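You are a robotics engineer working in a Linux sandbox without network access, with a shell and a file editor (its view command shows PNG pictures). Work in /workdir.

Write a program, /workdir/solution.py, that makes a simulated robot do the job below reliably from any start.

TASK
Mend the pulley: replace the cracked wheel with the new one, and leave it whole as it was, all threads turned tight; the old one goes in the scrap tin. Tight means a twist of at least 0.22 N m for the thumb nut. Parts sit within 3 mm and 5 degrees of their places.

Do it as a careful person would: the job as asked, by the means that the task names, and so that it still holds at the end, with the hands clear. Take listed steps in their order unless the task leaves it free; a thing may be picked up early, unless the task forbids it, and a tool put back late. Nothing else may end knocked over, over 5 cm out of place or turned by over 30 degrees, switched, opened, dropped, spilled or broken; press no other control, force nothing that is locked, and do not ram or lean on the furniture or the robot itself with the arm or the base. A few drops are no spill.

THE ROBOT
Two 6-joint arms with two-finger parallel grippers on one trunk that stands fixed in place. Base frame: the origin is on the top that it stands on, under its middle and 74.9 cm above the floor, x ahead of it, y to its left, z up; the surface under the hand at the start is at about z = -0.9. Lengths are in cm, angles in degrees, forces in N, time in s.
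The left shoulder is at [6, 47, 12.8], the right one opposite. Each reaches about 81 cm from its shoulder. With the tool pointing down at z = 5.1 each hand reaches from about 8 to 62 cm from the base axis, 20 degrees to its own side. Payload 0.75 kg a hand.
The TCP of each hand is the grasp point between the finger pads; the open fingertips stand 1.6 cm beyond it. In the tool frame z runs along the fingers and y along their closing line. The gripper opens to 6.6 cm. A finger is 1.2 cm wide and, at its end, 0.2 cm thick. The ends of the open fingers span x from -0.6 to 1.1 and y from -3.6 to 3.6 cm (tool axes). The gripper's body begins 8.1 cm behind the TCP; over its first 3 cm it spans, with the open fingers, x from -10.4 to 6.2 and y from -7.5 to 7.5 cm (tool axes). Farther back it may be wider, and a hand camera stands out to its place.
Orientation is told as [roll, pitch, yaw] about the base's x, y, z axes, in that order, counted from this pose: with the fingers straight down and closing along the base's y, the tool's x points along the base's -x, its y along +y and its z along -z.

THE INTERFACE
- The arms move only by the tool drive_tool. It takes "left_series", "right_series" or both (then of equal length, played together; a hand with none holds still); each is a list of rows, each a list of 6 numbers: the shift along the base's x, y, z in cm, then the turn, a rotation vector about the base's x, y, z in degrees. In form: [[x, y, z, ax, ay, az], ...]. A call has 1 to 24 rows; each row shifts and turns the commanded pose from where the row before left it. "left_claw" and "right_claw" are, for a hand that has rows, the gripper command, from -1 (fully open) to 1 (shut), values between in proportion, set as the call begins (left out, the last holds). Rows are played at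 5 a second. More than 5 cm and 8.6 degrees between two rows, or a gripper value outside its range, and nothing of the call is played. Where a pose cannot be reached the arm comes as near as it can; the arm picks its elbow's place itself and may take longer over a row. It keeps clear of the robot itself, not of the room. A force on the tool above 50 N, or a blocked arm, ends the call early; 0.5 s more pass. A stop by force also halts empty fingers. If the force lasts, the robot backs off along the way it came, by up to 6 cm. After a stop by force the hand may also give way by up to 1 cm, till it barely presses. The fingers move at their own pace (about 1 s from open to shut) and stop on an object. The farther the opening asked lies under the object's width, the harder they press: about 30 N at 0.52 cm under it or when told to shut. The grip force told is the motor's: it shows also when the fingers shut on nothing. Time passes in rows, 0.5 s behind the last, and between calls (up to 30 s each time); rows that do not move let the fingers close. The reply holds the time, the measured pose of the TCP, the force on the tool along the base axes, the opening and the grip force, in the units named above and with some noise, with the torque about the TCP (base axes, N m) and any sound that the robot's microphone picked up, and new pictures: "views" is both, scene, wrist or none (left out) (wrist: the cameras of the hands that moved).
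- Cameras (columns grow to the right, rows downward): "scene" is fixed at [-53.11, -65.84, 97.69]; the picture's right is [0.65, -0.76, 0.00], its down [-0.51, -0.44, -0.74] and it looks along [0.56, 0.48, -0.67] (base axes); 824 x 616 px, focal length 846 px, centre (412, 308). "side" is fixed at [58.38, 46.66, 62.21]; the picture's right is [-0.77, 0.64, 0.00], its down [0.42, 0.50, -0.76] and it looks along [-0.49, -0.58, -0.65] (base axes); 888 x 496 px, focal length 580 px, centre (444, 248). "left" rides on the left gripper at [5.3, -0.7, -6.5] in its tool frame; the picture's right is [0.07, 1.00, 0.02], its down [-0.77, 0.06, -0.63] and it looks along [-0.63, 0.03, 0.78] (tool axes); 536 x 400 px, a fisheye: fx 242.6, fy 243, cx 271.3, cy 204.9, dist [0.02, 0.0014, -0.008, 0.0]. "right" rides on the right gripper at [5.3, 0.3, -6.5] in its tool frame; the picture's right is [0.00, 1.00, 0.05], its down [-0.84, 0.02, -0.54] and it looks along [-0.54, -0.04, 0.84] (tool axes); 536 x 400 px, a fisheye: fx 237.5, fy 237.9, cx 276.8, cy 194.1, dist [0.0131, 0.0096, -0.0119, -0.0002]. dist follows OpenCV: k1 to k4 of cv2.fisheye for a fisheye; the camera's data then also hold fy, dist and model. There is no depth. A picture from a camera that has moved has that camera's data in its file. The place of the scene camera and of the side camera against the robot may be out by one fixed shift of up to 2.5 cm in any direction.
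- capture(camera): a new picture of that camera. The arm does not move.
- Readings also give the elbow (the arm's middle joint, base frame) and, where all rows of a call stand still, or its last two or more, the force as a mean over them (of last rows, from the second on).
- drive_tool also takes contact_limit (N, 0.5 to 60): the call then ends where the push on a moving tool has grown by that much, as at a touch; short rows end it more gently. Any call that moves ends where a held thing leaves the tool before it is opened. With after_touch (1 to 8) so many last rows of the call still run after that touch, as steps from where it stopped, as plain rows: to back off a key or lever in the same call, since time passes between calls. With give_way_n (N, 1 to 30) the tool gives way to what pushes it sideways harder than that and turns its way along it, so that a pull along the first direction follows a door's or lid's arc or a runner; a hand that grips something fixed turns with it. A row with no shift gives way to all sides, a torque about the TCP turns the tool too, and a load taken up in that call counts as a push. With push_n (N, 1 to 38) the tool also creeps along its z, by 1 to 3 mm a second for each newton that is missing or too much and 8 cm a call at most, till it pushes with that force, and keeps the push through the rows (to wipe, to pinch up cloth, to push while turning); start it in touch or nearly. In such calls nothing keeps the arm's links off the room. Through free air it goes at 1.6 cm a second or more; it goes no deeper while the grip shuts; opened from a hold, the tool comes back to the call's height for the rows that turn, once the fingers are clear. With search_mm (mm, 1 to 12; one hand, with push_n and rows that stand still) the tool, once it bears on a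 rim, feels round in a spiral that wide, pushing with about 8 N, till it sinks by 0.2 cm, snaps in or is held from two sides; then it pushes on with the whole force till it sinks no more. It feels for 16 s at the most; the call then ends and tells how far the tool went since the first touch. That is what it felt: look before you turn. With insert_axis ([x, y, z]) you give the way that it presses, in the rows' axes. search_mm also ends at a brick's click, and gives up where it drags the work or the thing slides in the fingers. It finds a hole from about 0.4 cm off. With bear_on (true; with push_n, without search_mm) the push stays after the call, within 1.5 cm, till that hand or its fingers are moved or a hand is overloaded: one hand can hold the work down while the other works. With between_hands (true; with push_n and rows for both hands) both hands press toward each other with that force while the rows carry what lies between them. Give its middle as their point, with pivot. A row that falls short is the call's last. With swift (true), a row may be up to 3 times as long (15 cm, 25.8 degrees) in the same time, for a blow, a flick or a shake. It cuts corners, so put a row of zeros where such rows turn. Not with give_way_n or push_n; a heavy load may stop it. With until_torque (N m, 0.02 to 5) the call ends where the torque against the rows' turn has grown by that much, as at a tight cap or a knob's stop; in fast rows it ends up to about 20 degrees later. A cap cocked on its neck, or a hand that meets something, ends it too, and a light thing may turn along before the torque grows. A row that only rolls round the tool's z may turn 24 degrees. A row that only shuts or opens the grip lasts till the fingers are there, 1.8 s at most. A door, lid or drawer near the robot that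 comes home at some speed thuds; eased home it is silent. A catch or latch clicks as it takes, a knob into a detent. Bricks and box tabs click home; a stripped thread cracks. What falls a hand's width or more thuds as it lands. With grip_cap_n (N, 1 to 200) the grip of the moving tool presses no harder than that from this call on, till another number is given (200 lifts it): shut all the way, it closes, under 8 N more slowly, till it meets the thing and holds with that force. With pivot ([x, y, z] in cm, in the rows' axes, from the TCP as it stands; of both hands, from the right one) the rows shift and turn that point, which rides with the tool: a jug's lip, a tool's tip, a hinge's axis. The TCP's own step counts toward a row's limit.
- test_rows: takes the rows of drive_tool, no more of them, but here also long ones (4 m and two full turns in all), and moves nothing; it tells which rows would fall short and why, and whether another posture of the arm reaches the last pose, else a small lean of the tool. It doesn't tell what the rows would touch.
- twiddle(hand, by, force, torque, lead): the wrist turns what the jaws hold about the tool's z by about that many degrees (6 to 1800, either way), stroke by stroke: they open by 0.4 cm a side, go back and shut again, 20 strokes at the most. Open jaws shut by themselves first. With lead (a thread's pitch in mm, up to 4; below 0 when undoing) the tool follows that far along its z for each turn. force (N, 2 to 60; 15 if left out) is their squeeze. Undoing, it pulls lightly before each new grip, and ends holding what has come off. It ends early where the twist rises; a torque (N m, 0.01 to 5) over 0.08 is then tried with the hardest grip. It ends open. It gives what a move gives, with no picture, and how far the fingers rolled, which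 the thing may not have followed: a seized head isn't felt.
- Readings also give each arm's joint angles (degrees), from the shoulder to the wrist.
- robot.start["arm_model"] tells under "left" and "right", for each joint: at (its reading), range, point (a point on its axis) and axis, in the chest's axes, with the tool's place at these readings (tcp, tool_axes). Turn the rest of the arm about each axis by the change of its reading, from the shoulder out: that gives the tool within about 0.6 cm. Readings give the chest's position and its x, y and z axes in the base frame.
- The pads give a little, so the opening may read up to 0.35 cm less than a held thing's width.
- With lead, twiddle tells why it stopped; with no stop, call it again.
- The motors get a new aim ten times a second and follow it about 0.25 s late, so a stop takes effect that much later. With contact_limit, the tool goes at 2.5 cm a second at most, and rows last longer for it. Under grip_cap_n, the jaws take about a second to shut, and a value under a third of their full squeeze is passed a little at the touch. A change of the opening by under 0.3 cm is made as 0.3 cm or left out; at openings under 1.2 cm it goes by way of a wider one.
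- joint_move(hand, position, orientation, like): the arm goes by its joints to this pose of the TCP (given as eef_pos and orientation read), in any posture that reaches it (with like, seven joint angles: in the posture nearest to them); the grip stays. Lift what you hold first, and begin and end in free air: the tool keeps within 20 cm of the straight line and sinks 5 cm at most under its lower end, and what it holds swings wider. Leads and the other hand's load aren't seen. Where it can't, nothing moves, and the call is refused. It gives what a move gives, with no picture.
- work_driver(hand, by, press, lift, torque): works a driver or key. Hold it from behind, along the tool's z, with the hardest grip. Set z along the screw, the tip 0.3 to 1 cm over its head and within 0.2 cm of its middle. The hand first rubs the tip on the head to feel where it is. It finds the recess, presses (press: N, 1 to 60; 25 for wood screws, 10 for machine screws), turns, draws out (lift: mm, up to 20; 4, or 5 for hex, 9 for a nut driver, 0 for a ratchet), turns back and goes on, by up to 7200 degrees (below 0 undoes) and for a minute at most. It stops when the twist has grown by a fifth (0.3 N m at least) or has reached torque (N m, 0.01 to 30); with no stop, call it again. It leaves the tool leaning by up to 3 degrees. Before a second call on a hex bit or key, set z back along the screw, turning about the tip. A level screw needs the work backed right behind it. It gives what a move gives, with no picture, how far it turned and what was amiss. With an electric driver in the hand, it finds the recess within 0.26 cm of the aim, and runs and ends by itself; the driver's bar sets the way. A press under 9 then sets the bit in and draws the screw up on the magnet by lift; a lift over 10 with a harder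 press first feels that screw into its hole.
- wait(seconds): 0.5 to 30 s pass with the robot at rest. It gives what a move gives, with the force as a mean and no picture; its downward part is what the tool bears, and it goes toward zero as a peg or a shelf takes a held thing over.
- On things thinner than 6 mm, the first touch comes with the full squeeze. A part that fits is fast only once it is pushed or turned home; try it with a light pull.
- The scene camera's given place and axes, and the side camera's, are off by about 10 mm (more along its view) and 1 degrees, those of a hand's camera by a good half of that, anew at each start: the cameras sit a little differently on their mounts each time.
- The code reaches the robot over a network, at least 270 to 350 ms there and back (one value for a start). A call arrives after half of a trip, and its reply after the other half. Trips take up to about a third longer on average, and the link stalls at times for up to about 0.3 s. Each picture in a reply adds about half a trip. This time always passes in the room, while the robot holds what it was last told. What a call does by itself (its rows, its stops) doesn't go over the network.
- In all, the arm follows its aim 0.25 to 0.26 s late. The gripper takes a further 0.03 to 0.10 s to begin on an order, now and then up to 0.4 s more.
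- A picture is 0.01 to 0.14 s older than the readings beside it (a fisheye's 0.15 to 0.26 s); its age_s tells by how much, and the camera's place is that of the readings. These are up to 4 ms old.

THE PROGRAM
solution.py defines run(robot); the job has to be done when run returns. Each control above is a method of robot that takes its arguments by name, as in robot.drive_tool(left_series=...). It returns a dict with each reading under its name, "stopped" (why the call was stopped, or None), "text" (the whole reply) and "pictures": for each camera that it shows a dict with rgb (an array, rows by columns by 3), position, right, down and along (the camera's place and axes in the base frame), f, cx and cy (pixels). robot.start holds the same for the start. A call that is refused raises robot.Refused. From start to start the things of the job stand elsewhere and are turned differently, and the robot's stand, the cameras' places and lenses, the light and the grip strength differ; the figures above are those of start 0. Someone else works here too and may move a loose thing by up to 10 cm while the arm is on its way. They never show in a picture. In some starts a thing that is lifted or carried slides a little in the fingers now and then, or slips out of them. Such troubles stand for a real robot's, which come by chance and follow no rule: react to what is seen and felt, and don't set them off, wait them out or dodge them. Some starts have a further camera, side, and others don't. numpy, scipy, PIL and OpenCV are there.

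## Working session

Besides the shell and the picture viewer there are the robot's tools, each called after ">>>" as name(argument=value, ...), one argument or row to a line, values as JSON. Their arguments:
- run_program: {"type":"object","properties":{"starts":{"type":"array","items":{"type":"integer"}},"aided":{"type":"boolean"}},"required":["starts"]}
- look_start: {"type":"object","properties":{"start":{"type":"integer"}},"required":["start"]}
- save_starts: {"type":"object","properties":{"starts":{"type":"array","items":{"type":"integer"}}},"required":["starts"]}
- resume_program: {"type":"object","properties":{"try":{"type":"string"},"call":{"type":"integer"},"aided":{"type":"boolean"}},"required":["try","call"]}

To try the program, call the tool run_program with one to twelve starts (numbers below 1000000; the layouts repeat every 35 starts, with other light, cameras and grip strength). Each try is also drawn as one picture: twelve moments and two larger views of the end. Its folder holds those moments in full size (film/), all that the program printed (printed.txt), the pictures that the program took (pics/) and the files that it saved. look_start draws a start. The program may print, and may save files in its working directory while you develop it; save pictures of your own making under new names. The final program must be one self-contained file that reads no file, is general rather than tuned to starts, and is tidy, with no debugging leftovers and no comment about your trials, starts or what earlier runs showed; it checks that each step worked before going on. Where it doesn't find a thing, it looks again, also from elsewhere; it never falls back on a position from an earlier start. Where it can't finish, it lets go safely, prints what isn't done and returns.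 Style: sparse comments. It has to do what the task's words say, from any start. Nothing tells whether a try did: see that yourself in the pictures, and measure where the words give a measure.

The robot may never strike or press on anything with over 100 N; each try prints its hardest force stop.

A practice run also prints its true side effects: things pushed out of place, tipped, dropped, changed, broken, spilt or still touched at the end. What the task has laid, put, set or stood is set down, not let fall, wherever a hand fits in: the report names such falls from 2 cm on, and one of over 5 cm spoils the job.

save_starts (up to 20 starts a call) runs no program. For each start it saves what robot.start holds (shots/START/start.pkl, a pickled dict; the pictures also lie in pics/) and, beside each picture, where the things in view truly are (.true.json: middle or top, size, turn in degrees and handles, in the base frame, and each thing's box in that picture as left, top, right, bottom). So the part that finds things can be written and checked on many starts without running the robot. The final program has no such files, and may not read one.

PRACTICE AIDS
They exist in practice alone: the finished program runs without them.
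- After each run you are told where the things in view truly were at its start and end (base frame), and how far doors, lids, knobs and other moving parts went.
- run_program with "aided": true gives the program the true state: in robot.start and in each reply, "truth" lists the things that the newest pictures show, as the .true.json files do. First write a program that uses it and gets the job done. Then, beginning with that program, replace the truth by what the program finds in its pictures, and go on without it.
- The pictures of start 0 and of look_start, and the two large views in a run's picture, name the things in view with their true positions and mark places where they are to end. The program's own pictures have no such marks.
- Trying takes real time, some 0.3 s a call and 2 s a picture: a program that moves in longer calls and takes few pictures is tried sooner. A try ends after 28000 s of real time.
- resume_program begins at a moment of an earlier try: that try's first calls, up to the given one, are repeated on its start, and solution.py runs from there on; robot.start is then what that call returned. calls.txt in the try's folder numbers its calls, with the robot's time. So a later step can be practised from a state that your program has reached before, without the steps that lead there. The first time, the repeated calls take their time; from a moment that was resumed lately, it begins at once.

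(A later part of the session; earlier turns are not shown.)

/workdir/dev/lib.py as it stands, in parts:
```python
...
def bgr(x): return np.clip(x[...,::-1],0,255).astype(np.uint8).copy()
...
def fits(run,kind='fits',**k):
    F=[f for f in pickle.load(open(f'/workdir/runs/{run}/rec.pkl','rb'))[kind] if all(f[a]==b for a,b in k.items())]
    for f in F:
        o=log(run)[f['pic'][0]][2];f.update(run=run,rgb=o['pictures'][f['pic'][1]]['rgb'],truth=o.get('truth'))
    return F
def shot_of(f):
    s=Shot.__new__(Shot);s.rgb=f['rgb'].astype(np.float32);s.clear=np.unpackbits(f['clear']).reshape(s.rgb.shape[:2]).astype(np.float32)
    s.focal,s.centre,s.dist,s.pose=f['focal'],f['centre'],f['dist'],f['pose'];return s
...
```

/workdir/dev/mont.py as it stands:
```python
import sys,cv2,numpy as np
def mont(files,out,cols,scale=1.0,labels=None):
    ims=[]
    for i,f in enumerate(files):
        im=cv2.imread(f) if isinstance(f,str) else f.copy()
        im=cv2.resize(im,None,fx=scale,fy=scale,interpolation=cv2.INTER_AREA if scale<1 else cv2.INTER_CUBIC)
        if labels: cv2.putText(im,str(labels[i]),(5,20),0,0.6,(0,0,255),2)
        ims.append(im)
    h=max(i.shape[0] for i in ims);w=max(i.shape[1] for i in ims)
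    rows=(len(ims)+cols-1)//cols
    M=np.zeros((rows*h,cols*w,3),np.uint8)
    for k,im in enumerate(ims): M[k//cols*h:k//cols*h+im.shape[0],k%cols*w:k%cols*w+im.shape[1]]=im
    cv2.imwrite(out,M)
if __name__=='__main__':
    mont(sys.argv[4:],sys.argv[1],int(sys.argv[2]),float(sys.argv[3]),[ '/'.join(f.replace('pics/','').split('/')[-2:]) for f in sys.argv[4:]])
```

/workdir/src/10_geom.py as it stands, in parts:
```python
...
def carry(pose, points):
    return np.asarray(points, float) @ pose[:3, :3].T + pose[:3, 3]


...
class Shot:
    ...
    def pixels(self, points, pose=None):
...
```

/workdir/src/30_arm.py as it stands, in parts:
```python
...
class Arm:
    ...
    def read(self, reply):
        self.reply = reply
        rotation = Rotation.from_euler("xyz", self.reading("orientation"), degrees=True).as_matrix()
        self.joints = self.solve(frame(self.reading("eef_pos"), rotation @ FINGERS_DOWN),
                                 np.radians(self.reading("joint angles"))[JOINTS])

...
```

```bash
cd /workdir && cat src/10_geom.py src/20_vision.py src/25_things.py
```

```text
"""Replace the cracked wheel of the airer pulley. Lengths in cm, angles in radians."""
import itertools
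from functools import cached_property

import cv2
import numpy as np
from scipy.ndimage import distance_transform_edt, map_coordinates
from scipy.optimize import least_squares
from scipy.spatial.transform import Rotation

DEG = np.pi / 180
UP = np.array([0.0, 0.0, 1.0])
FINGERS_DOWN = np.diag([-1.0, 1.0, -1.0])


class Trouble(Exception):
    """A step did not work."""


# ---------------------------------------------------------------- geometry

def frame(position=(0, 0, 0), rotation=None):
    pose = np.eye(4)
    pose[:3, 3] = position
    if rotation is not None:
        pose[:3, :3] = rotation
    return pose


def turn(vector):
    return cv2.Rodrigues(np.array(vector, float))[0]


def turn_of(rotation):
    return Rotation.from_matrix(rotation).as_rotvec()


def level(position, yaw=0.0):
    return frame(position, turn(UP * yaw))


def hand_down(position, yaw):
    return frame(position, turn(UP * yaw) @ FINGERS_DOWN)


def yaw_of(pose):
    return np.arctan2(-pose[0, 1], pose[1, 1])


def inverse(pose):
    return frame(-pose[:3, 3] @ pose[:3, :3], pose[:3, :3].T)


def carry(pose, points):
    return np.asarray(points, float) @ pose[:3, :3].T + pose[:3, 3]


def nudged(pose, change):
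    """The pose shifted by change[:3] and turned on the spot by change[3:]."""
    rotation = turn(change[3:6]) if len(change) > 3 else np.eye(3)
    return frame(pose[:3, 3] + change[:3], rotation @ pose[:3, :3])


def spread_of(cm, degrees):
    return np.r_[np.broadcast_to(cm, 3), np.broadcast_to(degrees, 3) * DEG]


def gap(pose, origin):
    return np.r_[pose[:3, 3] - origin[:3, 3], turn_of(pose[:3, :3] @ origin[:3, :3].T)]


def wrap(angle, period=2 * np.pi):
    return (angle + period / 2) % period - period / 2


def norm(vectors):
    return np.linalg.norm(vectors, axis=-1)


def at_height(xy, z):
    xy = np.asarray(xy, float)
    return np.concatenate([xy, np.broadcast_to(z, xy.shape[:-1])[..., None]], -1)


class Prism:
    """An upright box with rounded corners; a disc is the fully rounded case."""

    def __init__(self, half, radius, low, high, centre=(0, 0)):
        self.half, self.centre = np.array(half, float), np.array(centre, float)
        self.radius, self.low, self.high = radius, low, high

    def moved(self, xy, z):
        return Prism(self.half, self.radius, self.low + z, self.high + z, self.centre + xy)

    def distance(self, xy):
        d = np.abs(xy - self.centre) - self.half + self.radius
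        return norm(np.maximum(d, 0)) + np.minimum(d.max(-1), 0) - self.radius

    def outline(self, count):
        """Evenly spread rim points and their outward normals."""
        core, arc = self.half - self.radius, self.radius * np.pi / 2
        ends = np.cumsum(np.array([0, arc, 2 * core[0], arc, 2 * core[1], arc, 2 * core[0], arc, 2 * core[1]]) + 1e-9)
        way = (np.arange(count) + 0.5) / count * ends[-1]
        angle = np.interp(way, ends, np.array([0, 1, 1, 2, 2, 3, 3, 4, 4]) * np.pi / 2)
        x = np.interp(way, ends, [1, 1, -1, -1, -1, -1, 1, 1, 1])
        y = np.interp(way, ends, [1, 1, 1, 1, -1, -1, -1, -1, 1])
        normals = np.c_[np.cos(angle), np.sin(angle)]
        return self.centre + np.c_[x, y] * core + self.radius * normals, normals

    def hides(self, points, eye, margin=0.25):
        hidden = np.zeros(len(points), bool)
        for z in np.linspace(self.low, self.high, 4):
            part = (z - points[:, 2]) / (eye[2] - points[:, 2])
            crossing = points[:, :2] + part[:, None] * (eye[:2] - points[:, :2])
            hidden |= (part > 0) & (part < 1) & (self.distance(crossing) < margin)
        return hidden


def disc(radius, low, high, centre=(0, 0)):
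    return Prism((radius, radius), radius, low, high, centre)


class Shot:
    """A picture and the pose of its camera."""

    def __init__(self, picture, pose=None):
        self.rgb = picture["rgb"].astype(np.float32)
        self.focal = np.array([picture["f"], picture.get("fy", picture["f"])])
        self.centre = np.array([picture["cx"], picture["cy"]])
        self.dist = picture["dist"] if picture.get("model") == "fisheye" else None
        axes = np.array([picture["right"], picture["down"], picture["along"]]).T
        self.pose = frame(picture["position"], Rotation.from_matrix(axes).as_matrix()) if pose is None else pose
        self.clear = np.ones(self.rgb.shape[:2], np.float32)

    @cached_property
    def layers(self):
        return colour_layers(self)

    def pixels(self, points, pose=None):
        p = carry(inverse(self.pose if pose is None else pose), points)
        if self.dist is None:
            scale = 1 / np.maximum(p[..., 2], 1e-3)
        else:
            radius = np.hypot(p[..., 0], p[..., 1]) + 1e-9
            angle = np.arctan2(radius, p[..., 2])
            scale = angle * np.polyval([*self.dist[::-1], 1], np.minimum(angle, 1.4) ** 2) / radius
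        return self.centre + self.focal * p[..., :2] * scale[..., None]

    def mask(self, polygon, margin=7):
        polygon = polygon.round().astype(np.int32)
        cv2.fillPoly(self.clear, [polygon], 0)
        cv2.polylines(self.clear, [polygon], True, 0, 2 * margin)


def sample(image, pixels):
    grid = np.clip(pixels, -9, 9999).astype(np.float32)
    if grid.ndim == 2:
        return cv2.remap(image, grid[None], None, cv2.INTER_LINEAR)[0]
    return cv2.remap(image, grid, None, cv2.INTER_LINEAR)


# ---------------------------------------------------------------- shapes
# All at scale 1. The pulley stands on the table with x along its board; a part has its foot at z = 0.

WARM = np.array([1.0, 0.0, -1.0])
BRIGHT = np.array([0.35, 0.45, 0.2])
RED = np.array([1.0, 0.0, -0.3])
COOL = np.array([0.0, 0.7, 0.3])
PALE = np.array([0.5, 0.0, 0.5])
YELLOW = np.array([0.5, 0.5, -1.0])
BLUE = np.array([0.0, 0.0, 1.0])
NOT_TABLE = np.array([1.5, -1.5, 0.0])

STUDS = np.array([[-4.4, 0.0], [4.4, 0.0]])
STUD_TOP = 7.82
PITCH = 0.125
THREAD = 0.78
BOARD = Prism((12.96, 5.48), 0.15, 0.0, 2.9)
PLATE = Prism((9.73, 2.37), 1.3, 3.15, 3.65)
POSTS = [disc(0.5, 3.5, STUD_TOP, stud) for stud in STUDS]
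BOARD_RIMS = ([(BOARD, WARM, 140), (PLATE, -RED, 110)]
              + [(disc(0.51, 2.9, 3.4, (x, y)), -WARM, 12) for x in (-11.43, 11.43) for y in (-3.83, 3.83)]
              + [(disc(0.32, 3.65, 3.9, (x, 0)), BRIGHT, 10) for x in (-8.6, 8.6)])

# One finger in tool axes, y counted outward from its pad: ridge, tip and far edge.
FINGER = np.array([[1.6, 2.1, -2.4], [0.83, 0.2, 1.6], [0.83, 0.0, 1.6], [-0.15, 0.0, 1.6], [-2.54, 0.68, -5.0]])
TIP = 1.6
FULL_OPENING = 6.6


def finger_points(points, opening, side):
    return (points + [0, opening / 2, 0]) * [1, side, 1]


def mask_fingers(shot, mount, opening):
    rows, columns = shot.clear.shape
    v, u = np.mgrid[:rows, :columns]
    shot.clear[np.hypot(u - shot.centre[0], v - shot.centre[1]) > min(1.06 * shot.focal[0], 250)] = 0
    line = np.concatenate([np.linspace(a, b, 5) for a, b in zip(FINGER[:-1], FINGER[1:])])
    line = np.r_[[[3.3, 8.0, -3.0], [3.0, 3.0, -3.0]], line, [[-1.2, 0.0, -9.0]]]
    for side in (1, -1):
        edge = shot.pixels(finger_points(line, opening, side), mount)
        shot.mask(np.r_[edge, [[edge[-1, 0], rows + 50], [columns / 2 + side * columns, rows + 50]]])


# ---------------------------------------------------------------- edge fitting

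class Edges:
    """Model points matched with the picture's edges, where a colour channel falls outward."""

    def __init__(self, shot, view, points, along, outward, channels, reach, weights=1.0):
        at = shot.pixels(points, view)
        tangents = shot.pixels(points + 0.02 * along, view) - at
        normals = tangents[:, ::-1] * [1, -1] / (norm(tangents)[:, None] + 1e-9)
        normals *= np.sign(np.sum(normals * (shot.pixels(points + 0.02 * outward, view) - at), 1))[:, None]
        steps = np.arange(-reach - 3, reach + 3.1, 0.5)
        profile = np.einsum("nsc,nc->ns", sample(shot.rgb, at[:, None] + steps[:, None] * normals[:, None]), channels)
        fall = profile[:, :-4] - profile[:, 4:]
        steps = steps[2:-2]
        peak = 4 + np.argmax((fall * (1 - 0.4 * np.abs(steps) / reach))[:, 4:-4], 1)
        window = peak[:, None] + np.arange(-4, 5)
        near = np.take_along_axis(fall, window, 1)
        strength = near[:, 4]
        mass = np.maximum(near - 0.5 * strength[:, None], 0) + 1e-6
        found = at + normals * (np.sum(mass * steps[window], 1) / mass.sum(1))[:, None]
        inside = np.all((at > 4) & (at < np.array(shot.clear.shape[::-1]) - 5), 1)
        visible = inside & (sample(shot.clear, at) > 0.99)
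        keep = visible & (strength > 5)
        self.shot, self.expected = shot, int(visible.sum())
        self.points, self.found, self.normals = points[keep], found[keep], normals[keep]
        self.weights = (weights * np.clip(strength / 25, 0.3, 1))[keep]

    def misses(self, view):
        return np.sum((self.shot.pixels(self.points, view) - self.found) * self.normals, 1)

    def residuals(self, view, scale):
        r = self.misses(view) / scale
        return self.weights * r / (1 + r * r) ** 0.4

    def agreement(self, view):
        return np.sum(np.abs(self.misses(view)) < 1.2) / max(self.expected, 15)


def rim_edges(shot, view, rims, solids, reach):
    """Edges along the silhouettes of rims, a list of (prism, channel, number of points)."""
    eye, rows = view[:3, 3], []
    for prism, channel, count in rims:
        xy, normals = prism.outline(count)
        facing = np.sum((eye[:2] - xy) * normals, 1) > 0
        points = at_height(xy, np.where(facing, prism.low, prism.high))
        seen = np.ones(count, bool)
        for solid in solids:
            if solid.low > prism.low:
                seen &= ~solid.hides(points, eye)
        weights = np.where(facing & (prism.high - prism.low > 0.8), 0.3, 1.0)
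        rows.append(np.c_[points, at_height(normals, 0), np.tile(channel, (count, 1)), weights][seen])
    rows = np.concatenate(rows)
    return Edges(shot, view, rows[:, :3], np.cross(UP, rows[:, 3:6]), rows[:, 3:6], rows[:, 6:9], reach, rows[:, 9])


def fit(edges_at, view_of, spread, reaches=(12, 8, 5, 3, 2)):
    """Find the parameters, near zero by spread, at which view_of puts the model on its edges."""
    x = np.zeros(len(spread))
    for reach in reaches:
        edges = edges_at(view_of(x * spread), reach)
        x = least_squares(lambda y: np.r_[edges.residuals(view_of(y * spread), reach / 4), y], x,
                          method="lm", xtol=1e-3, ftol=1e-3).x
    return x * spread, edges.agreement(view_of(x * spread))


def view_from(camera, pose, scale):
    """The camera's pose in the frame and the units of a model."""
    view = inverse(pose) @ camera
    view[:3, 3] /= scale
    return view


def fit_pose(shot, guesses, scale, rims, spread, solids=()):
    """The pose, near one of the guesses, that best puts the rims on the picture, and how well they agree."""
    results = []
    for guess in guesses:
        change, agreement = fit(lambda view, reach: rim_edges(shot, view, rims, solids, reach),
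                                lambda x: view_from(shot.pose, nudged(guess, x), scale), spread)
        results.append((nudged(guess, change), agreement))
        if agreement > 0.8:
            break
    return max(results, key=lambda result: result[1])


def fit_mount(shot, mount):
    """Where a hand's camera sits, by the outline of the open fingers in its picture."""
    rows = []
    for side in (1, -1):
        finger = finger_points(FINGER, FULL_OPENING, side)
        for corner, parts, outward in ((0, (0.45, 0.95, 10), (1, 0, 0)), (2, (0.2, 0.8, 6), (0, 0, 1)),
                                       (3, (0.04, 0.6, 14), (-1, 0, 0))):
            along = finger[corner + 1] - finger[corner]
            rows += [(finger[corner] + part * along, along, outward, -BRIGHT) for part in np.linspace(*parts)]
    outline = np.moveaxis(np.array(rows), 1, 0)
    results = []
    for x, y in itertools.product(np.linspace(-1.4, 1.4, 5), repeat=2):
        guess = nudged(mount, [x, y, 0])
        change, agreement = fit(lambda view, reach: Edges(shot, view, *outline, reach),
                                lambda step: nudged(guess, step), spread_of(0.6, 0.5), (16, 9, 5, 3, 2))
        results.append((nudged(guess, change), agreement))
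    return max(results, key=lambda result: result[1])


# ---------------------------------------------------------------- search on the table

class Grid:
    """A level map of the table."""

    def __init__(self, x_range, y_range, cell):
        self.cell = cell
        self.xy = np.stack(np.meshgrid(np.arange(*x_range, cell), np.arange(*y_range, cell)), -1)

    def view(self, shot, layer, z):
        pixels = shot.pixels(at_height(self.xy, z))
        return sample(layer * shot.clear, pixels)

    def mean_over(self, image, offsets, yaw):
        cells = np.round(offsets @ turn(UP * yaw)[:2, :2].T / self.cell).astype(int)
        size = np.abs(cells).max()
        kernel = np.zeros((2 * size + 1, 2 * size + 1), np.float32)
        np.add.at(kernel, (cells[:, 1] + size, cells[:, 0] + size), 1 / len(cells))
        return cv2.filter2D(image, -1, kernel, borderType=cv2.BORDER_CONSTANT)

    def lookup(self, image, xy):
        return sample(image, (np.asarray(xy) - self.xy[0, 0]) / self.cell)


def ramp(value, no, yes):
    return np.clip((value - no) / (yes - no), 0, 1)


def colour_layers(shot):
    """How much each pixel looks like each material, from -1 to 1, judged against the table's colour."""
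    log = np.log(cv2.GaussianBlur(shot.rgb, (0, 0), 0.8) + 8)
    tones = np.dstack([log[..., 1], log[..., 0] - log[..., 1], log[..., 1] - log[..., 2]])
    pixels = shot.pixels(at_height(Grid((0, 34), (-34, 34), 0.7).xy, -0.5))
    seen = sample(tones, pixels)[sample(shot.clear, pixels) > 0.99]
    if len(seen) < 50:
        seen = tones[shot.clear > 0]
    table = np.median(seen[seen[:, 1] < np.percentile(seen[:, 1], 12) + 0.05], 0)
    light, red, yellow = np.moveaxis(tones - table, -1, 0)
    foreign = ramp(red, 0.05, 0.11)
    ridges = cv2.dilate(cv2.morphologyEx(log[..., 0], cv2.MORPH_TOPHAT, np.ones((9, 9))), np.ones((5, 5)))
    grey = foreign * ramp(yellow, 0.38, 0.24) * ramp(red, 0.44, 0.36)
    layers = {
        "table": (1 - foreign) * ramp(yellow, 0.35, 0.2),
        "wood": ramp(red, 0.22, 0.34) * ramp(yellow, 0.05, 0.18),
        "brass": foreign * ramp(yellow, 0.3, 0.9),
        "dark": grey * ramp(light, 0.0, -0.25),
        "white": grey * ramp(light, 0.05, 0.3),
        "steel": grey * ramp(light, -0.55, -0.25),
        "glint": ramp(ridges, 0.08, 0.25),
    }
    return {name: (2 * layer - 1).astype(np.float32) for name, layer in layers.items()}


def ring(half, radius, count):
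    return Prism(np.broadcast_to(half, 2), radius, 0, 0).outline(count)[0]


def match(shot, grid, pattern, table_z, scale, yaws):
    """Score a pattern, a list of (layer, heights, offsets, weight), over the grid: best score and its yaw."""
    maps = [np.max([grid.view(shot, shot.layers[name], table_z + z * scale) for z in heights], 0)
            for name, heights, _, _ in pattern]
    scores = np.array([sum(weight * grid.mean_over(image, offsets * scale, yaw)
                           for image, (_, _, offsets, weight) in zip(maps, pattern)) for yaw in yaws])
    return scores.max(0) / sum(abs(row[3]) for row in pattern), np.asarray(yaws)[scores.argmax(0)]


def best(grid, scores, yaws):
    cell = np.unravel_index(np.argmax(cv2.GaussianBlur(scores, (0, 0), 0.7)), scores.shape)
    return scores[cell], grid.xy[cell], yaws[cell]


PULLEY_PATTERN = [
    ("wood", [2.9], np.r_[ring((12.0, 4.6), 0.3, 40), ring((10.6, 3.4), 1.0, 30)], 1.0),
    ("table", [0.0, 2.9], ring((13.4, 5.9), 0.5, 50), 1.0),
    ("dark", [6.6], ring((2.2, 1.0), 0.5, 14), 0.5),
    ("brass", [8.2], np.concatenate([ring(1.0, 1.0, 8) + stud for stud in STUDS]), 0.8),
]


# ---------------------------------------------------------------- the loose things

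class Thing:
    """A loose thing. Its kind gives its shape and looks, and where the fingers take it."""

    oblong = False
    tips = 0.2  # the fingertips' height over its foot
    grip_x = 0.3  # where its middle lies in the hand

    def __init__(self, scale, seat=None):
        self.scale, self.seat = scale, seat
        self.pose = None
        self.seated = self.threaded = self.home = self.upside_down = False

    @property
    def position(self):
        return self.pose[:3, 3]

    @property
    def width(self):
        return 2 * self.body.half[1] * self.scale

    def corners(self, count=16):
        rim = self.body.outline(count)[0]
        return np.r_[at_height(rim, 0), at_height(rim, self.body.high)] * self.scale


class Nut(Thing):
    name, seat_height, tips, grip_x = "thumb nut", 6.6, 0.55, 0.08
    body = disc(1.5, 0, 1.6)
    drag = 0.15  # N m, read at the wrist while it runs free
    pattern = [("brass", [1.6], ring(1.0, 1.0, 12), 1.0), ("table", [0, 1.6], ring(2.2, 2.2, 16), 0.5),
               ("brass", [1.6], ring(2.2, 2.2, 16), -0.5)]

    @property
    def rims(self):
        """Its knurl lies over a collar. Between the fingers its sides look dark, and so narrower."""
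        half, knurl = (1.51, 1.45) if self.pose is None else (1.49, 1.49), 1.05 if self.upside_down else 1.47
        return [(Prism(half, half[1], knurl, knurl), WARM, 36), (disc(0.42, 1.6, 1.6), -WARM, 24)]


class Strap(Thing):
    name, seat_height, oblong = "strap", 5.6, True
    body = Prism((6.6, 1.58), 0.1, 0, 1.0)
    pattern = [("dark", [1.0], ring((5.9, 1.0), 0.3, 30), 1.0), ("table", [0, 1.0], ring((7.3, 2.3), 0.3, 40), 1.0)]

    @property
    def rims(self):
        """Its holes look dark, but in the hand the camera sees through the nearer one."""
        holes = [(disc(0.47, 1.0, 1.0, stud), -BRIGHT, 16) for stud in STUDS]
        if self.pose is None:
            return [(self.body, -COOL, 90), (disc(0.47, 1.0, 0.0, STUDS[0]), COOL, 24), holes[1]]
        return [(self.body, -RED, 90)] if self.seated else [(self.body, NOT_TABLE, 90), *holes]


class Wheel(Thing):
    name, seat_height = "new wheel", 3.9
    body = disc(2.8, 0, 1.5)
    rims = [(body, PALE, 48), (disc(0.95, 1.5, 1.5), -BLUE, 24)]
    face = np.r_[ring(1.6, 1.6, 10), ring(2.3, 2.3, 16)]
    pattern = [("white", [1.5], face, 1.0), ("white", [1.5], ring(0.5, 0.5, 6), -0.4),
               ("table", [0, 1.5], ring(3.5, 3.5, 24), 1.0), ("white", [1.5], ring(3.8, 3.8, 24), -0.3)]


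class CrackedWheel(Wheel):
    name = "cracked wheel"
    rims = [(Wheel.body, WARM, 48), (disc(0.95, 1.5, 1.5), YELLOW, 24)]
    pattern = [("wood", [1.5], Wheel.face, 1.0), ("table", [0, 1.5], ring(3.5, 3.5, 24), 0.5),
               ("wood", [1.5], ring(3.8, 3.8, 24), -0.5)]


class Tin(Thing):
    name, oblong, floor = "scrap tin", True, 0.3
    body = Prism((6.25, 4.8), 1.2, 0, 2.7)
    rims = [(Prism((6.25, 4.8), 1.2, 2.7, 2.7), RED, 80)]
    pattern = [("steel", [0.3, 2.7], ring((5.3, 3.9), 1.0, 36), 1.0), ("table", [2.7], ring((5.7, 4.2), 1.0, 36), -0.5),
               ("glint", [2.7], ring((6.1, 4.65), 1.2, 60), 1.0),
               ("table", [0, 2.7], ring((7.1, 5.6), 1.2, 44), 1.0), ("steel", [2.7], ring((7.3, 5.8), 1.2, 44), -0.5)]
```

```bash
cd /workdir && cat src/30_arm.py src/40_bench.py; cat dev/lib.py dev/ed.py dev/n.sh dev/tight.py
```

```text
# ---------------------------------------------------------------- the arms

JOINTS = [0, 1, 3, 4, 5, 6]
SLACK = np.array([0.22, 0.65, 0.45, 0.0, 0.15, 0.2]) * DEG  # how far friction holds a joint short of its aim
SAG = np.array([0.0, -1.05, -0.6, 0.0, 0.0, 0.0]) * DEG  # how far a joint's aim lies over where it comes to rest
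MAX_ROLL = 162 * DEG
MAX_REACH = 54.8
MIN_REACH = 20.0  # nearer than this, the hand has to slant to keep off the arm's own base
PINCH = np.array([0.25, 0.0, 1.0])  # the middle of the pads' ends, in tool axes


def leaning(angle):
    rotation = turn([0, angle, 0])
    return frame(PINCH - rotation @ PINCH, rotation)


class Arm:
    """One arm, worked with its fingers down.

    The true joint angles are the motors' readings plus an offset that is found by sight.
    The roll is the hand's yaw, counted from the direction in which the arm points.
    The place is the TCP's position and the roll, as they would be without a lean.
    """

    def __init__(self, robot, side):
        self.robot, self.side, self.sign = robot, side, 1 if side == "left" else -1
        model, chest = robot.start["arm_model"][side], UP * robot.start["chest position"][2]
        self.zero = np.radians(model["at"])[JOINTS]
        self.points = np.array(model["point"])[JOINTS] + chest
        axes = np.array(model["axis"])[JOINTS]
        self.axes = axes / norm(axes)[:, None]
        self.tool = frame(model["tcp"] + chest, Rotation.from_matrix(np.transpose(model["tool_axes"])).as_matrix())
        self.shoulder = self.points[1, :2]
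        self.joints, self.offset, self.lean = self.zero, np.zeros(6), 0.0
        self.read(robot.start)
        self.aim, self.sag, self.lead = self.joints + SAG, SAG, np.zeros(6)
        self.place = np.r_[self.position, self.roll]
        self.mount = inverse(self.pose) @ Shot(robot.start["pictures"][side]).pose
        self.held = self.grasp = None

    def forward(self, joints):
        """The tool's pose and the Jacobian."""
        pose, axes, points = np.eye(4), [], []
        for axis, point, angle in zip(self.axes, self.points, joints - self.zero):
            axes.append(pose[:3, :3] @ axis)
            points.append(carry(pose, point))
            rotation = turn(axis * angle)
            pose = pose @ frame(point - rotation @ point, rotation)
        pose = pose @ self.tool
        return pose, np.c_[np.cross(axes, pose[:3, 3] - points), axes].T

    def solve(self, goal, joints):
        for _ in range(25):
            pose, jacobian = self.forward(joints)
            step = np.linalg.solve(jacobian, gap(goal, pose))
            joints = joints + step / max(1, np.abs(step).max() / 0.3)
            if np.abs(step).max() < 1e-4:
                return joints
        raise Trouble(f"the {self.side} arm cannot reach there")

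    def read(self, reply):
        self.reply = reply
        rotation = Rotation.from_euler("xyz", self.reading("orientation"), degrees=True).as_matrix()
        self.joints = self.solve(frame(self.reading("eef_pos"), rotation @ FINGERS_DOWN),
                                 np.radians(self.reading("joint angles"))[JOINTS])

    def reading(self, name):
        return self.reply[f"{self.side}_{name}"]

    @property
    def opening(self):
        return self.reading("gripper_width")

    @property
    def pose(self):
        return self.forward(self.joints + self.offset)[0]

    @property
    def position(self):
        return (self.pose @ leaning(-self.lean))[:3, 3]

    @property
    def roll(self):
        wrist = self.sign * self.joints[5]
        return wrist + wrap(yaw_of(self.pose) - self.heading(self.position) - wrist)

    def heading(self, position):
        return np.arctan2(position[..., 1] - self.shoulder[1], position[..., 0] - self.shoulder[0])

    def stretch(self, position):
        return norm(position[..., :2] - self.shoulder)

    def joints_for(self, place):
        heading = self.heading(place)
        seed = np.r_[-self.sign * heading, self.joints[1:5], self.sign * place[3]]
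        slant = 4.5 * DEG * np.clip(MIN_REACH - self.stretch(place), 0, 6)
        goal = nudged(hand_down(place[:3], heading + place[3]) @ leaning(self.lean),
                      [0, 0, 0, -slant * np.sin(heading), slant * np.cos(heading), 0])
        return self.solve(goal, seed) - self.offset

    def reaches(self, position):
        return self.stretch(position) < MAX_REACH

    def roll_for(self, position, yaw):
        return wrap(yaw - self.heading(position))

    def play(self, aims, opening=None, picture=False, **options):
        """Drive the motors through the aims. Tells whether until_torque ended the move."""
        if opening is not None:
            options[f"{self.side}_claw"] = float(np.clip(1 - 2 * opening / FULL_OPENING, -1, 1))
        for first in range(0, len(aims), 24):
            part = aims[first:first + 24]
            poses = [self.forward(aim)[0] for aim in [self.aim, *part]]
            rows = np.array([gap(b, a) for a, b in zip(poses, poses[1:])]) / spread_of(1, 1)
            if picture and first + 24 >= len(aims):
                options["views"] = "wrist"
            self.read(self.robot.drive_tool(**{f"{self.side}_series": rows.tolist()}, **options,
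                                            swift=bool(norm(rows[:, 3:]).max() > 8.5)))
            self.aim = part[-1]
            if self.reply["stopped"]:
                self.aim, self.lead = self.joints, np.zeros(6)
                if "until_torque" in options and "torque" in self.reply["stopped"]:
                    self.place[3] = self.roll
                    return True
                self.place = np.r_[self.position, self.roll]
                raise Trouble(self.reply["stopped"])
            if "out of reach" in self.reply["text"]:
                self.aim, self.place = self.joints + self.sag + self.lead * SLACK, np.r_[self.position, self.roll]
                raise Trouble(f"the {self.side} arm cannot reach there")
        return False

    def anchor(self):
        """Make the commanded pose, which rows only ever shift, equal to the aim."""
        pose = self.forward(self.aim)[0]
        orientation = Rotation.from_matrix(pose[:3, :3] @ FINGERS_DOWN).as_euler("xyz", degrees=True)
        self.read(self.robot.joint_move(hand=self.side, position=pose[:3, 3].tolist(),
                                        orientation=orientation.tolist(), like=self.reading("joint angles")))

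    def go(self, position, roll=None, lean=None, step=2.2, learn=0.9, **options):
        """Move in a straight line, leading each joint by its friction.

        learn is the part of the remaining error that later moves allow for; it is for free air only.
        """
        way = np.r_[position, self.place[3] if roll is None else roll] - self.place
        leans = [self.lean, self.lean if lean is None else lean]
        count = 1 + int(max(norm(way[:3]) / step, abs(way[3]) / (14 * DEG), np.ptp(leans) / (4 * DEG))
                        + min(norm(way[:3]), 1))
        goal, aims = self.joints_for(self.place), []
        for part in (1 - np.cos(np.linspace(0, np.pi, count + 1)[1:])) / 2:
            self.lean = np.interp(part, [0, 1], leans)
            before, goal = goal, self.joints_for(self.place + part * way)
            self.lead = np.clip(self.lead + (goal - before) / (0.1 * DEG), -1, 1)
            aims.append(goal + self.sag + self.lead * SLACK)
        self.place = self.place + way
        self.play(aims, **options)
        jacobian = self.forward(goal)[1]
        error = jacobian @ (goal - self.joints)
        if norm(error[:3]) > 2.5 or norm(error[3:]) > 8 * DEG:
            self.relax()
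            raise Trouble(f"the {self.side} arm was held up on its way")
        self.sag = self.sag + learn * np.linalg.solve(jacobian, error * [1, 1, 1, 0.5, 0.5, 0.5])

    def above(self, position, height):
        """A point on a slanting approach, along which no joint has to turn back."""
        heading = self.heading(position)
        return position + height * np.array([-0.25 * np.sin(heading), 0.25 * np.cos(heading), 1])

    def creep(self, position):
        """Come down exactly onto a point in short steps, each correcting the last."""
        for height in (1.3, 0.9, 0.55, 0.25, 0.0):
            self.go(self.above(position, height), step=0.5, learn=0.6)

    def sink(self, z, push=5.0):
        """Go straight down to a height, or until the hand bears on something. Returns the height reached."""
        limit = np.clip(self.reading("force")[2], 3, 6) + push
        while z + 0.1 < self.position[2] < self.place[2] + 1.0 and self.reading("force")[2] < limit:
            self.go(self.place[:3] - np.clip(self.place[2] - z, 0.1, 0.3) * UP, learn=0)
        return self.position[2]

    def recentre(self):
        """Go back to the place aimed at, if the free hand has drifted off it."""
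        place = self.place
        if norm(self.position - place[:3]) > 0.25:
            self.place = np.r_[self.position, place[3]]
            self.sag = self.sag + 0.7 * (self.joints_for(place) - self.joints_for(self.place))
            self.go(place[:3], learn=0)

    def twist(self, angle, rise=0.0, rate=22 * DEG, **options):
        """Turn the wrist while the other joints rest, free to follow what is held."""
        start, self.lead = self.place, np.zeros(6)
        self.place = start + [0, 0, rise, angle]
        places = np.linspace(start, self.place, 2 + int(abs(angle) / rate))[1:]
        return self.play([self.joints_for(place) + self.sag for place in places], **options)

    def set_opening(self, opening):
        self.twist(0, opening=opening)

    def relax(self):
        """Stay where the hand is, without pushing."""
        self.place, self.lead = np.r_[self.position, self.roll], np.zeros(6)
        count = 1 + int(np.abs(self.joints + self.sag - self.aim).max() / (2 * DEG))
        self.play(np.linspace(self.aim, self.joints + self.sag, count + 1)[1:])

    def look(self):
        self.play([self.aim] * 2, picture=True)
        return self.shot(self.reply["pictures"][self.side], self.joints, self.opening)

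    def shot(self, picture, joints, opening=FULL_OPENING):
        shot = Shot(picture, self.forward(joints + self.offset)[0] @ self.mount)
        mask_fingers(shot, self.mount, opening)
        return shot


# ---------------------------------------------------------------- the bench

TABLE = Grid((-14, 50), (-46, 46), 0.4)
FIXTURES = [disc(4.8, -2, 5.5), disc(3.6, 5.5, 11.5)] + [
    shape for y in (-47, 47) for shape in (Prism((16, 10.5), 0.5, -2, 1.5, (1, y)), disc(6.0, 0, 18, (6, y)))]
# Balls round the hand in tool axes: x, y, z, radius. Those of a finger count y from its pad.
HAND_BALLS = np.array([[5.3, 0, -7.3, 1.9], [3, 0, -11, 3.2], [0, 6, -9.8, 2.5], [0, -6, -9.8, 2.5],
                       [-8.8, 0, -11.3, 3.9], [-3.5, 0, -11, 3.5], [0, 0, -20, 4.5]])
FINGER_BALLS = np.array([[0.3, 2.0, -4.5, 2.5], [0.3, 0.7, -1.0, 0.9], [0.3, 0.1, 1.1, 0.5]])


def solid_distance(prism, points):
    side = prism.distance(points[..., :2])
    over = np.maximum(points[..., 2] - prism.high, prism.low - points[..., 2])
    return np.hypot(np.maximum(side, 0), np.maximum(over, 0)) + np.minimum(np.maximum(side, over), 0)


class Bench:
    """What is known of the table: the pulley, the loose things and the free room."""

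    def __init__(self):
        self.pose, self.scale, self.things = None, 1.0, []
        self.open_air = np.full((1, 1, 1), 30.0)

    @property
    def z(self):
        return self.pose[2, 3]

    def point(self, xy, z):
        return carry(self.pose, np.r_[xy, z] * self.scale)

    def seat_of(self, thing):
        return level(self.point(thing.seat, thing.seat_height), yaw_of(self.pose))

    def model(self):
        """The rims and the solids of the pulley as far as it is put together."""
        rims, solids = list(BOARD_RIMS), [PLATE, *POSTS]
        for thing in self.things:
            if thing.seated:
                solids.append(thing.body.moved(thing.seat, thing.seat_height))
                if isinstance(thing, Nut) and thing.home:
                    rims += [(rim.moved(thing.seat, thing.seat_height), *rest) for rim, *rest in thing.rims]
        return rims, solids

    def fit_pulley(self, shot, guesses, spread):
        rims, solids = self.model()
        return fit_pose(shot, guesses, self.scale, rims, spread, solids)

    def spot_pulley(self, shot):
        """Rough poses of the pulley in a picture."""
        grid, guesses = Grid((-4, 42), (-32, 32), 0.5), []
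        for z in (-0.5, -2.0, 1.0):
            score, xy, yaw = best(grid, *match(shot, grid, PULLEY_PATTERN, z, self.scale, np.arange(0, 180, 4) * DEG))
            if self.pose is not None:
                yaw = yaw_of(self.pose) + wrap(yaw - yaw_of(self.pose), np.pi)
            guesses.append((score, level([*xy, z], yaw)))
        return [pose for _, pose in sorted(guesses, key=lambda guess: -guess[0])]

    def spot(self, shot, thing, grid=TABLE):
        """The best match for a thing that lies on the table or on something else: its score and rough pose."""
        ground, found = self.ground(grid.xy, thing), []
        for z in [self.z] if thing.oblong or thing.pose is None else np.unique(ground):
            pattern = [row for row in thing.pattern if z == self.z or row[0] != "table"]
            scores, yaws = match(shot, grid, pattern, z, thing.scale, np.arange(0, 180, 5 if thing.oblong else 180) * DEG)
            there = ground < z + 2.2 if thing.oblong else ground == z
            score, xy, yaw = best(grid, np.where(there, scores - 0.15 * (z > self.z), -1), yaws)
            found.append((score, level([*xy, z], yaw)))
        return max(found, key=lambda row: row[0])

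    def solids(self, ignored=None):
        """Each known solid on the table: its shape, pose and scale."""
        return [(shape, self.pose, self.scale) for shape in (BOARD, PLATE, *POSTS)] + [
            (thing.body, thing.pose, thing.scale) for thing in self.things
            if thing.pose is not None and thing is not ignored]

    def ground(self, xy, thing):
        """The height at which the thing would come to lie at each place."""
        ground = np.full(xy.shape[:-1], self.z)
        for shape, pose, scale in self.solids(thing):
            top = pose[2, 3] + (Tin.floor if shape is Tin.body else shape.high * scale)
            inside = shape.distance(carry(inverse(pose), at_height(xy, top))[..., :2] / scale) < 0
            ground[inside] = np.maximum(ground[inside], top)
        return ground

    def map_table(self, shots):
        """Map whatever is neither bare table nor a known thing. It is taken to rise steeply, as the leaflet does."""
        free = np.max([TABLE.view(shot, shot.layers["table"], self.z) for shot in shots], 0) > 0.3
        ground = at_height(TABLE.xy, self.z + 0.5)
        free |= np.minimum(self.things_distance(ground), self.fixture_distance(ground) - 1) < 1.5
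        free = cv2.morphologyEx(free.astype(np.uint8), cv2.MORPH_CLOSE, np.ones((5, 5), np.uint8))
        free = cv2.morphologyEx(free, cv2.MORPH_OPEN, np.ones((7, 7), np.uint8))
        centre, unknown = self.pose[:2, 3], 1 - free.astype(np.float32)
        rays = TABLE.xy[::2, ::2] - centre
        depth = norm(rays) * np.mean([TABLE.lookup(unknown, centre + part * rays) for part in np.linspace(0, 1, 99)], 0)
        heights = unknown[::2, ::2] * np.minimum(1 + 1.5 * depth, 29)
        cell = 2 * TABLE.cell
        self.open_air = cell * distance_transform_edt(heights.T[..., None] <= np.arange(0, 48, cell))

    def fixture_distance(self, points):
        pole = np.hypot(points[..., 0] + 0.3 * (points[..., 2] - 8), points[..., 1]) - 2.3
        return np.min([pole] + [solid_distance(shape, points) for shape in FIXTURES], 0)

    def things_distance(self, points, ignored=None, hollow=False):
        distances = []
        for shape, pose, scale in self.solids(ignored):
            local = carry(inverse(pose), points) / scale
            if hollow and shape is Tin.body:
                wall = np.abs(shape.distance(local[..., :2]) + 0.3) - 0.3
                distances.append(np.hypot(np.maximum(wall, 0), np.maximum(local[..., 2] - shape.high, 0)))
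            else:
                distances.append(solid_distance(shape, local) * scale)
        return np.min(distances, 0)

    def room(self, points, ignored=None):
        """The distance to the nearest obstacle."""
        cells = (points - at_height(TABLE.xy[0, 0], self.z)) / (2 * TABLE.cell)
        unknown = map_coordinates(self.open_air, np.moveaxis(cells, -1, 0), order=1, mode="nearest")
        return np.min([unknown, self.fixture_distance(points), self.things_distance(points, ignored, True)], 0)

    def clearance(self, arm, places, opening, thing=None, lean=0.0):
        """The room round the hand, and round the thing in it, at each place (x, y, z, roll)."""
        fingers = FINGER_BALLS + [0, opening / 2, 0, 0]
        balls = np.r_[HAND_BALLS, fingers, fingers * [1, -1, 1, 1]]
        balls[:, :3] = carry(leaning(lean), balls[:, :3])
        if thing is not None:
            rim = thing.body.outline(14)[0] * thing.scale + [thing.grip_x, 0]
            balls = np.r_[balls, at_height(at_height(rim, TIP), 0)]
        yaw = (arm.heading(places) + places[:, 3])[:, None]
        x, y, z = -balls[:, 0], balls[:, 1], -balls[:, 2] + 0 * yaw
        offsets = np.stack([x * np.cos(yaw) - y * np.sin(yaw), x * np.sin(yaw) + y * np.cos(yaw), z], -1)
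        return (self.room(places[:, None, :3] + offsets, thing) - balls[:, 3]).min(1)
import os;os.environ["OPENBLAS_NUM_THREADS"]="1"
import glob,json,pickle,sys,time
sys.path.insert(0,'/workdir/dev')
for _f in sorted(glob.glob('/workdir/src/*.py')): exec(compile(open(_f).read(),_f,'exec'))
from mont import mont
np.set_printoptions(precision=2,suppress=True,linewidth=200)
def truth(i):
    T={}
    for j in (i%35,i%35+35):
      for f in glob.glob(f'/workdir/shots/{j}/pics/*.true.json'):
        for t in json.load(open(f))['things']:
            if 'centre' not in t:
                T.setdefault(t['name'],dict(t,centre=t['top']));continue
            n=t['name']
            if n=='wheel': n='new' if t['centre'][2]<2 else 'good'
            T[n]=t
    T['s']=T['pulley strap']['size'][0]/13.2;T['z0']=T['new']['foot_top_z'][0]
    T['B']=level([*T['pulley strap']['centre'][:2],T['z0']],(T['pulley strap']['yaw']%180)*DEG)
    return T
def start(i): return pickle.load(open(f'/workdir/shots/{i}/start.pkl','rb'))
def bgr(x): return np.clip(x[...,::-1],0,255).astype(np.uint8).copy()
def note(*a): pass
import functools
@functools.lru_cache(1)
def log(run): return pickle.load(open(f'/workdir/runs/{run}/log.pkl','rb'))
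def runs(pat): return sorted(f.split('/')[-2] for f in glob.glob(f'/workdir/runs/{pat}/rec.pkl'))
def fits(run,kind='fits',**k):
    F=[f for f in pickle.load(open(f'/workdir/runs/{run}/rec.pkl','rb'))[kind] if all(f[a]==b for a,b in k.items())]
    for f in F:
        o=log(run)[f['pic'][0]][2];f.update(run=run,rgb=o['pictures'][f['pic'][1]]['rgb'],truth=o.get('truth'))
    return F
def shot_of(f):
    s=Shot.__new__(Shot);s.rgb=f['rgb'].astype(np.float32);s.clear=np.unpackbits(f['clear']).reshape(s.rgb.shape[:2]).astype(np.float32)
    s.focal,s.centre,s.dist,s.pose=f['focal'],f['centre'],f['dist'],f['pose'];return s
def draw(shot,pose,scale,rims,solids=(),zoom=3,reach=3,size=None):
    view=view_from(shot.pose,pose,scale);e=rim_edges(shot,view,rims,solids,reach)
    im=cv2.resize(bgr(shot.rgb*(0.75+0.25*shot.clear[...,None])),None,fx=zoom,fy=zoom,interpolation=cv2.INTER_CUBIC)
    allp=[]
    for prism,_,count in rims:
        xy,n=prism.outline(count);facing=np.sum((view[:2,3]-xy)*n,1)>0
        for p in shot.pixels(at_height(xy,np.where(facing,prism.low,prism.high)),view):
            allp.append(p);cv2.circle(im,tuple(((p+.5)*zoom).round().astype(int).tolist()),1,(0,0,255),-1)
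    for p,m in zip(e.found,e.misses(view)): cv2.circle(im,tuple(((p+.5)*zoom).round().astype(int).tolist()),1,(0,255,0) if abs(m)<1.2 else (255,0,255),-1)
    a=np.clip((np.min(allp,0)-15)*zoom,0,None).astype(int);b=((np.max(allp,0)+15)*zoom).astype(int)
    im=im[a[1]:b[1],a[0]:b[0]]
    if size and im.size: k=size/max(im.shape[:2]);im=cv2.resize(im,None,fx=k,fy=k,interpolation=cv2.INTER_AREA if k<1 else cv2.INTER_CUBIC)
    return im
import glob
def sub(old,new,count=1):
    hits=[f for f in sorted(glob.glob('/workdir/src/*.py')) if old in open(f).read()]
    assert len(hits)==1,(hits,old[:80])
    s=open(hits[0]).read();assert s.count(old)==count,(s.count(old),old[:80])
    open(hits[0],'w').write(s.replace(old,new))
def between(a,b,new):
    """replace from the start of a up to (not including) b"""
    hits=[f for f in sorted(glob.glob('/workdir/src/*.py')) if a in open(f).read()]
    assert len(hits)==1,(hits,a)
    s=open(hits[0]).read();assert s.count(a)==1,a
    i=s.index(a);j=len(s) if b is None else s.index(b,i+1)
    open(hits[0],'w').write(s[:i]+new+s[j:])
#!/bin/bash
# n.sh RUN grep-args : compact notes
r=$1; shift
sed 's/ lag=\[[^]]*\]//; s/ p=\[[^]]*\]//; s/; the commanded pose.*//; s/ t=[0-9]*\]/]/; s/  */ /g; s/\[ /[/g; s/ \]/]/g' /workdir/runs/$r/notes.txt | grep -v "${X:-travel}" | grep "$@" | cut -c1-${W:-190}
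exec(open('/workdir/dev/lib.py').read())
import re
for r in runs(sys.argv[1]):
    L=log(r)
    for l in open(f'/workdir/runs/{r}/notes.txt'):
        if ' twists ' in l:
            c=int(l[1:].split()[0]);h='left' if 'left_series' in L[c][1] else 'right';p=np.array(L[c][2][h+'_eef_pos'][:2])
            def yaw(i):
                T=[t for t in L[i][2].get('truth',[]) if t['name']=='thumb nut' and norm(t['centre'][:2]-p)<2];return int(T[0]['yaw']) if T else None
            a=max(i for i in range(c+1) if h+"_claw" in L[i][1])
            print(r[9:],c,p.round(),yaw(a-1),"turned",(yaw(a-1)-yaw(c+1)+180)%360-180,[L[i][2][h+"_wrist_torque"][2] for i in range(a+1,c+1)])
```

```bash
cd /workdir && grep -H whiteness runs/*/notes.txt | sed 's/runs.//; s/.notes.txt//; s/ t=[0-9]*//' | awk '{print $1,$(NF-1),$NF}' | column -c 200; cat dev/build.py; cat dev/dbg.py 2>/dev/null | head -80; ls dev
```

```text
import glob,sys
src=''.join(open(f).read() for f in sorted(glob.glob('/workdir/src/*.py')))
if 'final' in sys.argv:
    src=''.join(l for l in src.splitlines(True) if '#dbg' not in l)
else:
    src+=open('/workdir/dev/log.py').read()+open('/workdir/dev/rec.py').read()+'''
_run = run
def run(robot):
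    r = Log(robot)
    try: _run(r)
    except Exception: traceback.print_exc(); note('CRASH', traceback.format_exc())
    finally: r.save(); save_rec()
'''
    for f in sys.argv[1:]: src+=open(f).read()
open('/workdir/solution.py','w').write(src)
compile(src,'solution.py','exec')
a1.py
a2.py
a3.py
a4.py
a5.py
arm1.py
ba0.pkl
base.py
build.py
c1.py
c2.py
c3.py
c4.py
c5.py
c6.py
c7.py
c8.py
calls.py
cam.py
d1.py
d2.py
e0.py
e1.py
e2.py
e3.py
e4.py
e5.py
e6.py
ed.py
fits.pkl
kin.py
lib.py
log.py
map.py
mont.py
mounts.pkl
moved.py
n.sh
plan.py
rec.py
replay.py
resume.py
sinks.py
slips.py
summ.py
tight.py
tin.py
z.pybash: column: command not found
```

```bash
cd /workdir && grep -H whiteness runs/*/notes.txt | sed 's/runs.//; s/.notes.txt.*whiteness//' | tr '\n' ';'; echo; cat dev/log.py dev/rec.py; ls runs | tr '\n' ' '; df -h /workdir | tail -1
```

```text
012_start0 -0.94 0.72;012_start1 -0.94 0.58;013_start0 -0.94 0.77;013_start1 -0.94 0.57;013_start2 -0.94 -0.30;013_start20 -0.75 0.00;013_start24 -0.81 0.21;013_start3 -0.10 -0.81;013_start4 -0.35 -0.82;013_start8 -0.94 0.16;014_start0 -0.94 0.72;014_start1 -0.94 0.60;014_start2 -0.94 -0.30;014_start20 -0.75 -0.07;014_start24 -0.81 0.23;014_start4 -0.29 -0.83;014_start5 -0.42 -0.91;014_start6 0.55 -0.77;014_start7 -0.85 0.18;014_start8 -0.94 0.15;017_start11 -0.81 0.30;017_start12 -0.88 0.21;017_start13 0.42 -0.81;017_start14 0.22 -0.92;017_start15 0.66 -1.00;017_start20 -0.75 -0.04;017_start24 -0.81 0.28;017_start9 -0.94 -0.51;020_start11 -0.81 0.31;020_start12 -0.88 0.25;020_start17 0.52 -0.81;020_start18 -0.96 -0.82;020_start18 -1.00 -0.76;020_start19 0.78 -0.79;020_start21 -0.90 0.64;020_start22 -0.83 -0.81;020_start22 -0.83 -0.83;020_start22 -0.84 -0.85;020_start22 -0.83 -0.85;020_start22 -0.82 -0.85;020_start22 -0.83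 -0.88;020_start22 -0.83 -0.84;020_start22 -0.83 -0.88;020_start26 0.25 -0.75;


import pickle, time, traceback
np.set_printoptions(precision=2, suppress=True, linewidth=200)
NOTES = []
class Log:
    def __init__(s, robot):
        s.r = robot; s.start = robot.start; s.Refused = robot.Refused; s.log = [('start', {}, robot.start)]; s.last = robot.start
        Log.me = s
    def __getattr__(s, n):
        f = getattr(s.r, n)
        def g(**k):
            o = f(**k); s.log.append((n, k, o))
            if 'left_eef_pos' in o: s.last = o
            if o.get('stopped'): note('STOPPED', o['stopped'])
            return o
        return g
    def save(s):
        pickle.dump(s.log, open('log.pkl', 'wb'))
        open('notes.txt', 'w').write('\n'.join(NOTES) + '\n')
def note(*a):
    NOTES.append(f"[{len(Log.me.log)-1} t={Log.me.last['time']:.0f}] " + ' '.join(f'{x:.2f}' if isinstance(x, (float, np.floating)) else str(x) for x in a))
def st(a):
    return f"p={a.position} roll={a.roll/DEG:.1f} lag={(a.aim-a.sag-a.joints)/DEG} F={a.reading('force')} Tz={a.reading('wrist_torque')[2]} w={a.opening} g={a.reading('gripper_force')} " + str([l for l in a.reply['text'].split('\n') if not l.startswith(('left', 'right', 'chest', 'time'))] or '')
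def tr(name):
    return [(t['centre'], t['yaw'], t['tilt']) for t in Log.me.last.get('truth', []) if t['name'] == name and 'centre' in t]

REC = dict(shots=[], fits=[])
def _hook():
    import sys
    def pack(shot, **k):
        return dict(pic=shot.pic, clear=np.packbits(shot.clear > 0), focal=shot.focal, centre=shot.centre, dist=shot.dist, pose=shot.pose.copy(), call=len(Log.me.log) - 1, **k)
    init, fp, sh, look, jinit = Shot.__init__, fit_pose, Arm.shot, Job.look, Job.__init__
    def job_init(s, r):
        REC['job'] = s; jinit(s, r)
    def shot_init(s, picture, pose=None):
        init(s, picture, pose)
        s.pic = next(((i, c) for i in reversed(range(len(Log.me.log))) for c, p in (Log.me.log[i][2].get('pictures') or {}).items() if p is picture), None)
    def arm_shot(s, *a):
        shot = sh(s, *a); b = REC['job'].bench
        if b.pose is not None:
            REC['shots'] = [x for x in REC['shots'] if x['pic'] != shot.pic] + [pack(shot, bench=b.pose, scale=b.scale, held=s.held and s.held.name, masked=not s.held)]
        return shot
    def job_look(s, arm):
        shot = look(s, arm); REC['shots'][-1].update(clear=np.packbits(shot.clear > 0), masked=True)
        return shot
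    def fit_pose_(shot, guesses, scale, rims, spread, *a, **k):
        r = fp(shot, guesses, scale, rims, spread, *a, **k); fr = sys._getframe(1)
        th = next((fr.f_locals[k] for k in ('thing', 'part', 'nut', 'self') if k in fr.f_locals), None)
        REC['fits'].append(pack(shot, where=fr.f_code.co_name, outer=fr.f_back.f_code.co_name, name=getattr(th, 'name', 'pulley'), seated=getattr(th, 'seated', None), guesses=guesses, scale=scale, spread=spread, result=r))
        return r
    Shot.__init__, Arm.shot, Job.look, Job.__init__ = shot_init, arm_shot, job_look, job_init
    globals()['fit_pose'] = fit_pose_
_hook()
def save_rec(path='rec.pkl'):
    pickle.dump(dict(shots=REC['shots'], fits=REC['fits']), open(path, 'wb'))
003_start0 004_start0 005_start0 005_start16 005_start23 005_start25 006_start0 007_start0 008_start1 008_start10 008_start20 008_start24 008_start3 008_start31 009_start0 009_start1 009_start23 010_start0 010_start16 011_start0 011_start1 011_start10 011_start23 012_start0 012_start1 012_start3 013_start0 013_start1 013_start2 013_start20 013_start24 013_start3 013_start4 013_start8 014_start0 014_start1 014_start2 014_start20 014_start24 014_start4 014_start5 014_start6 014_start7 014_start8 015_start41 016_start24 017_start11 017_start12 017_start13 017_start14 017_start15 017_start20 017_start24 017_start9 018_start13 019_start13 020_start11 020_start12 020_start17 020_start18 020_start19 020_start21 020_start22 020_start26 /dev/vda        252G  5.6G   76G   7% /
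```

```bash
cd /workdir && cat > dev/w1.py <<'EOF'
exec(open('/workdir/dev/lib.py').read())
ims=[];labs=[]
for r in ['020_start22','020_start18','017_start9','020_start19']:
    S=[f for f in fits(r,'shots')][:7]
    B=S[-1]['bench'];sc=S[-1]['scale']
    for f in S[-4:]:
        s=shot_of(f)
        p=s.pixels(carry(B,np.array([[0,0,5.]])*sc))[0].astype(int)
        im=cv2.copyMakeBorder(bgr(s.rgb),150,150,150,150,cv2.BORDER_CONSTANT)[p[1]+150-110:p[1]+150+110,p[0]+150-110:p[0]+150+110]
        ims.append(cv2.resize(im,None,fx=1.6,fy=1.6,interpolation=cv2.INTER_CUBIC));labs.append(r)
mont(ims,'/tmp/w.png',4,labels=labs)
EOF
python dev/w1.py
```

```text
(no output)
```

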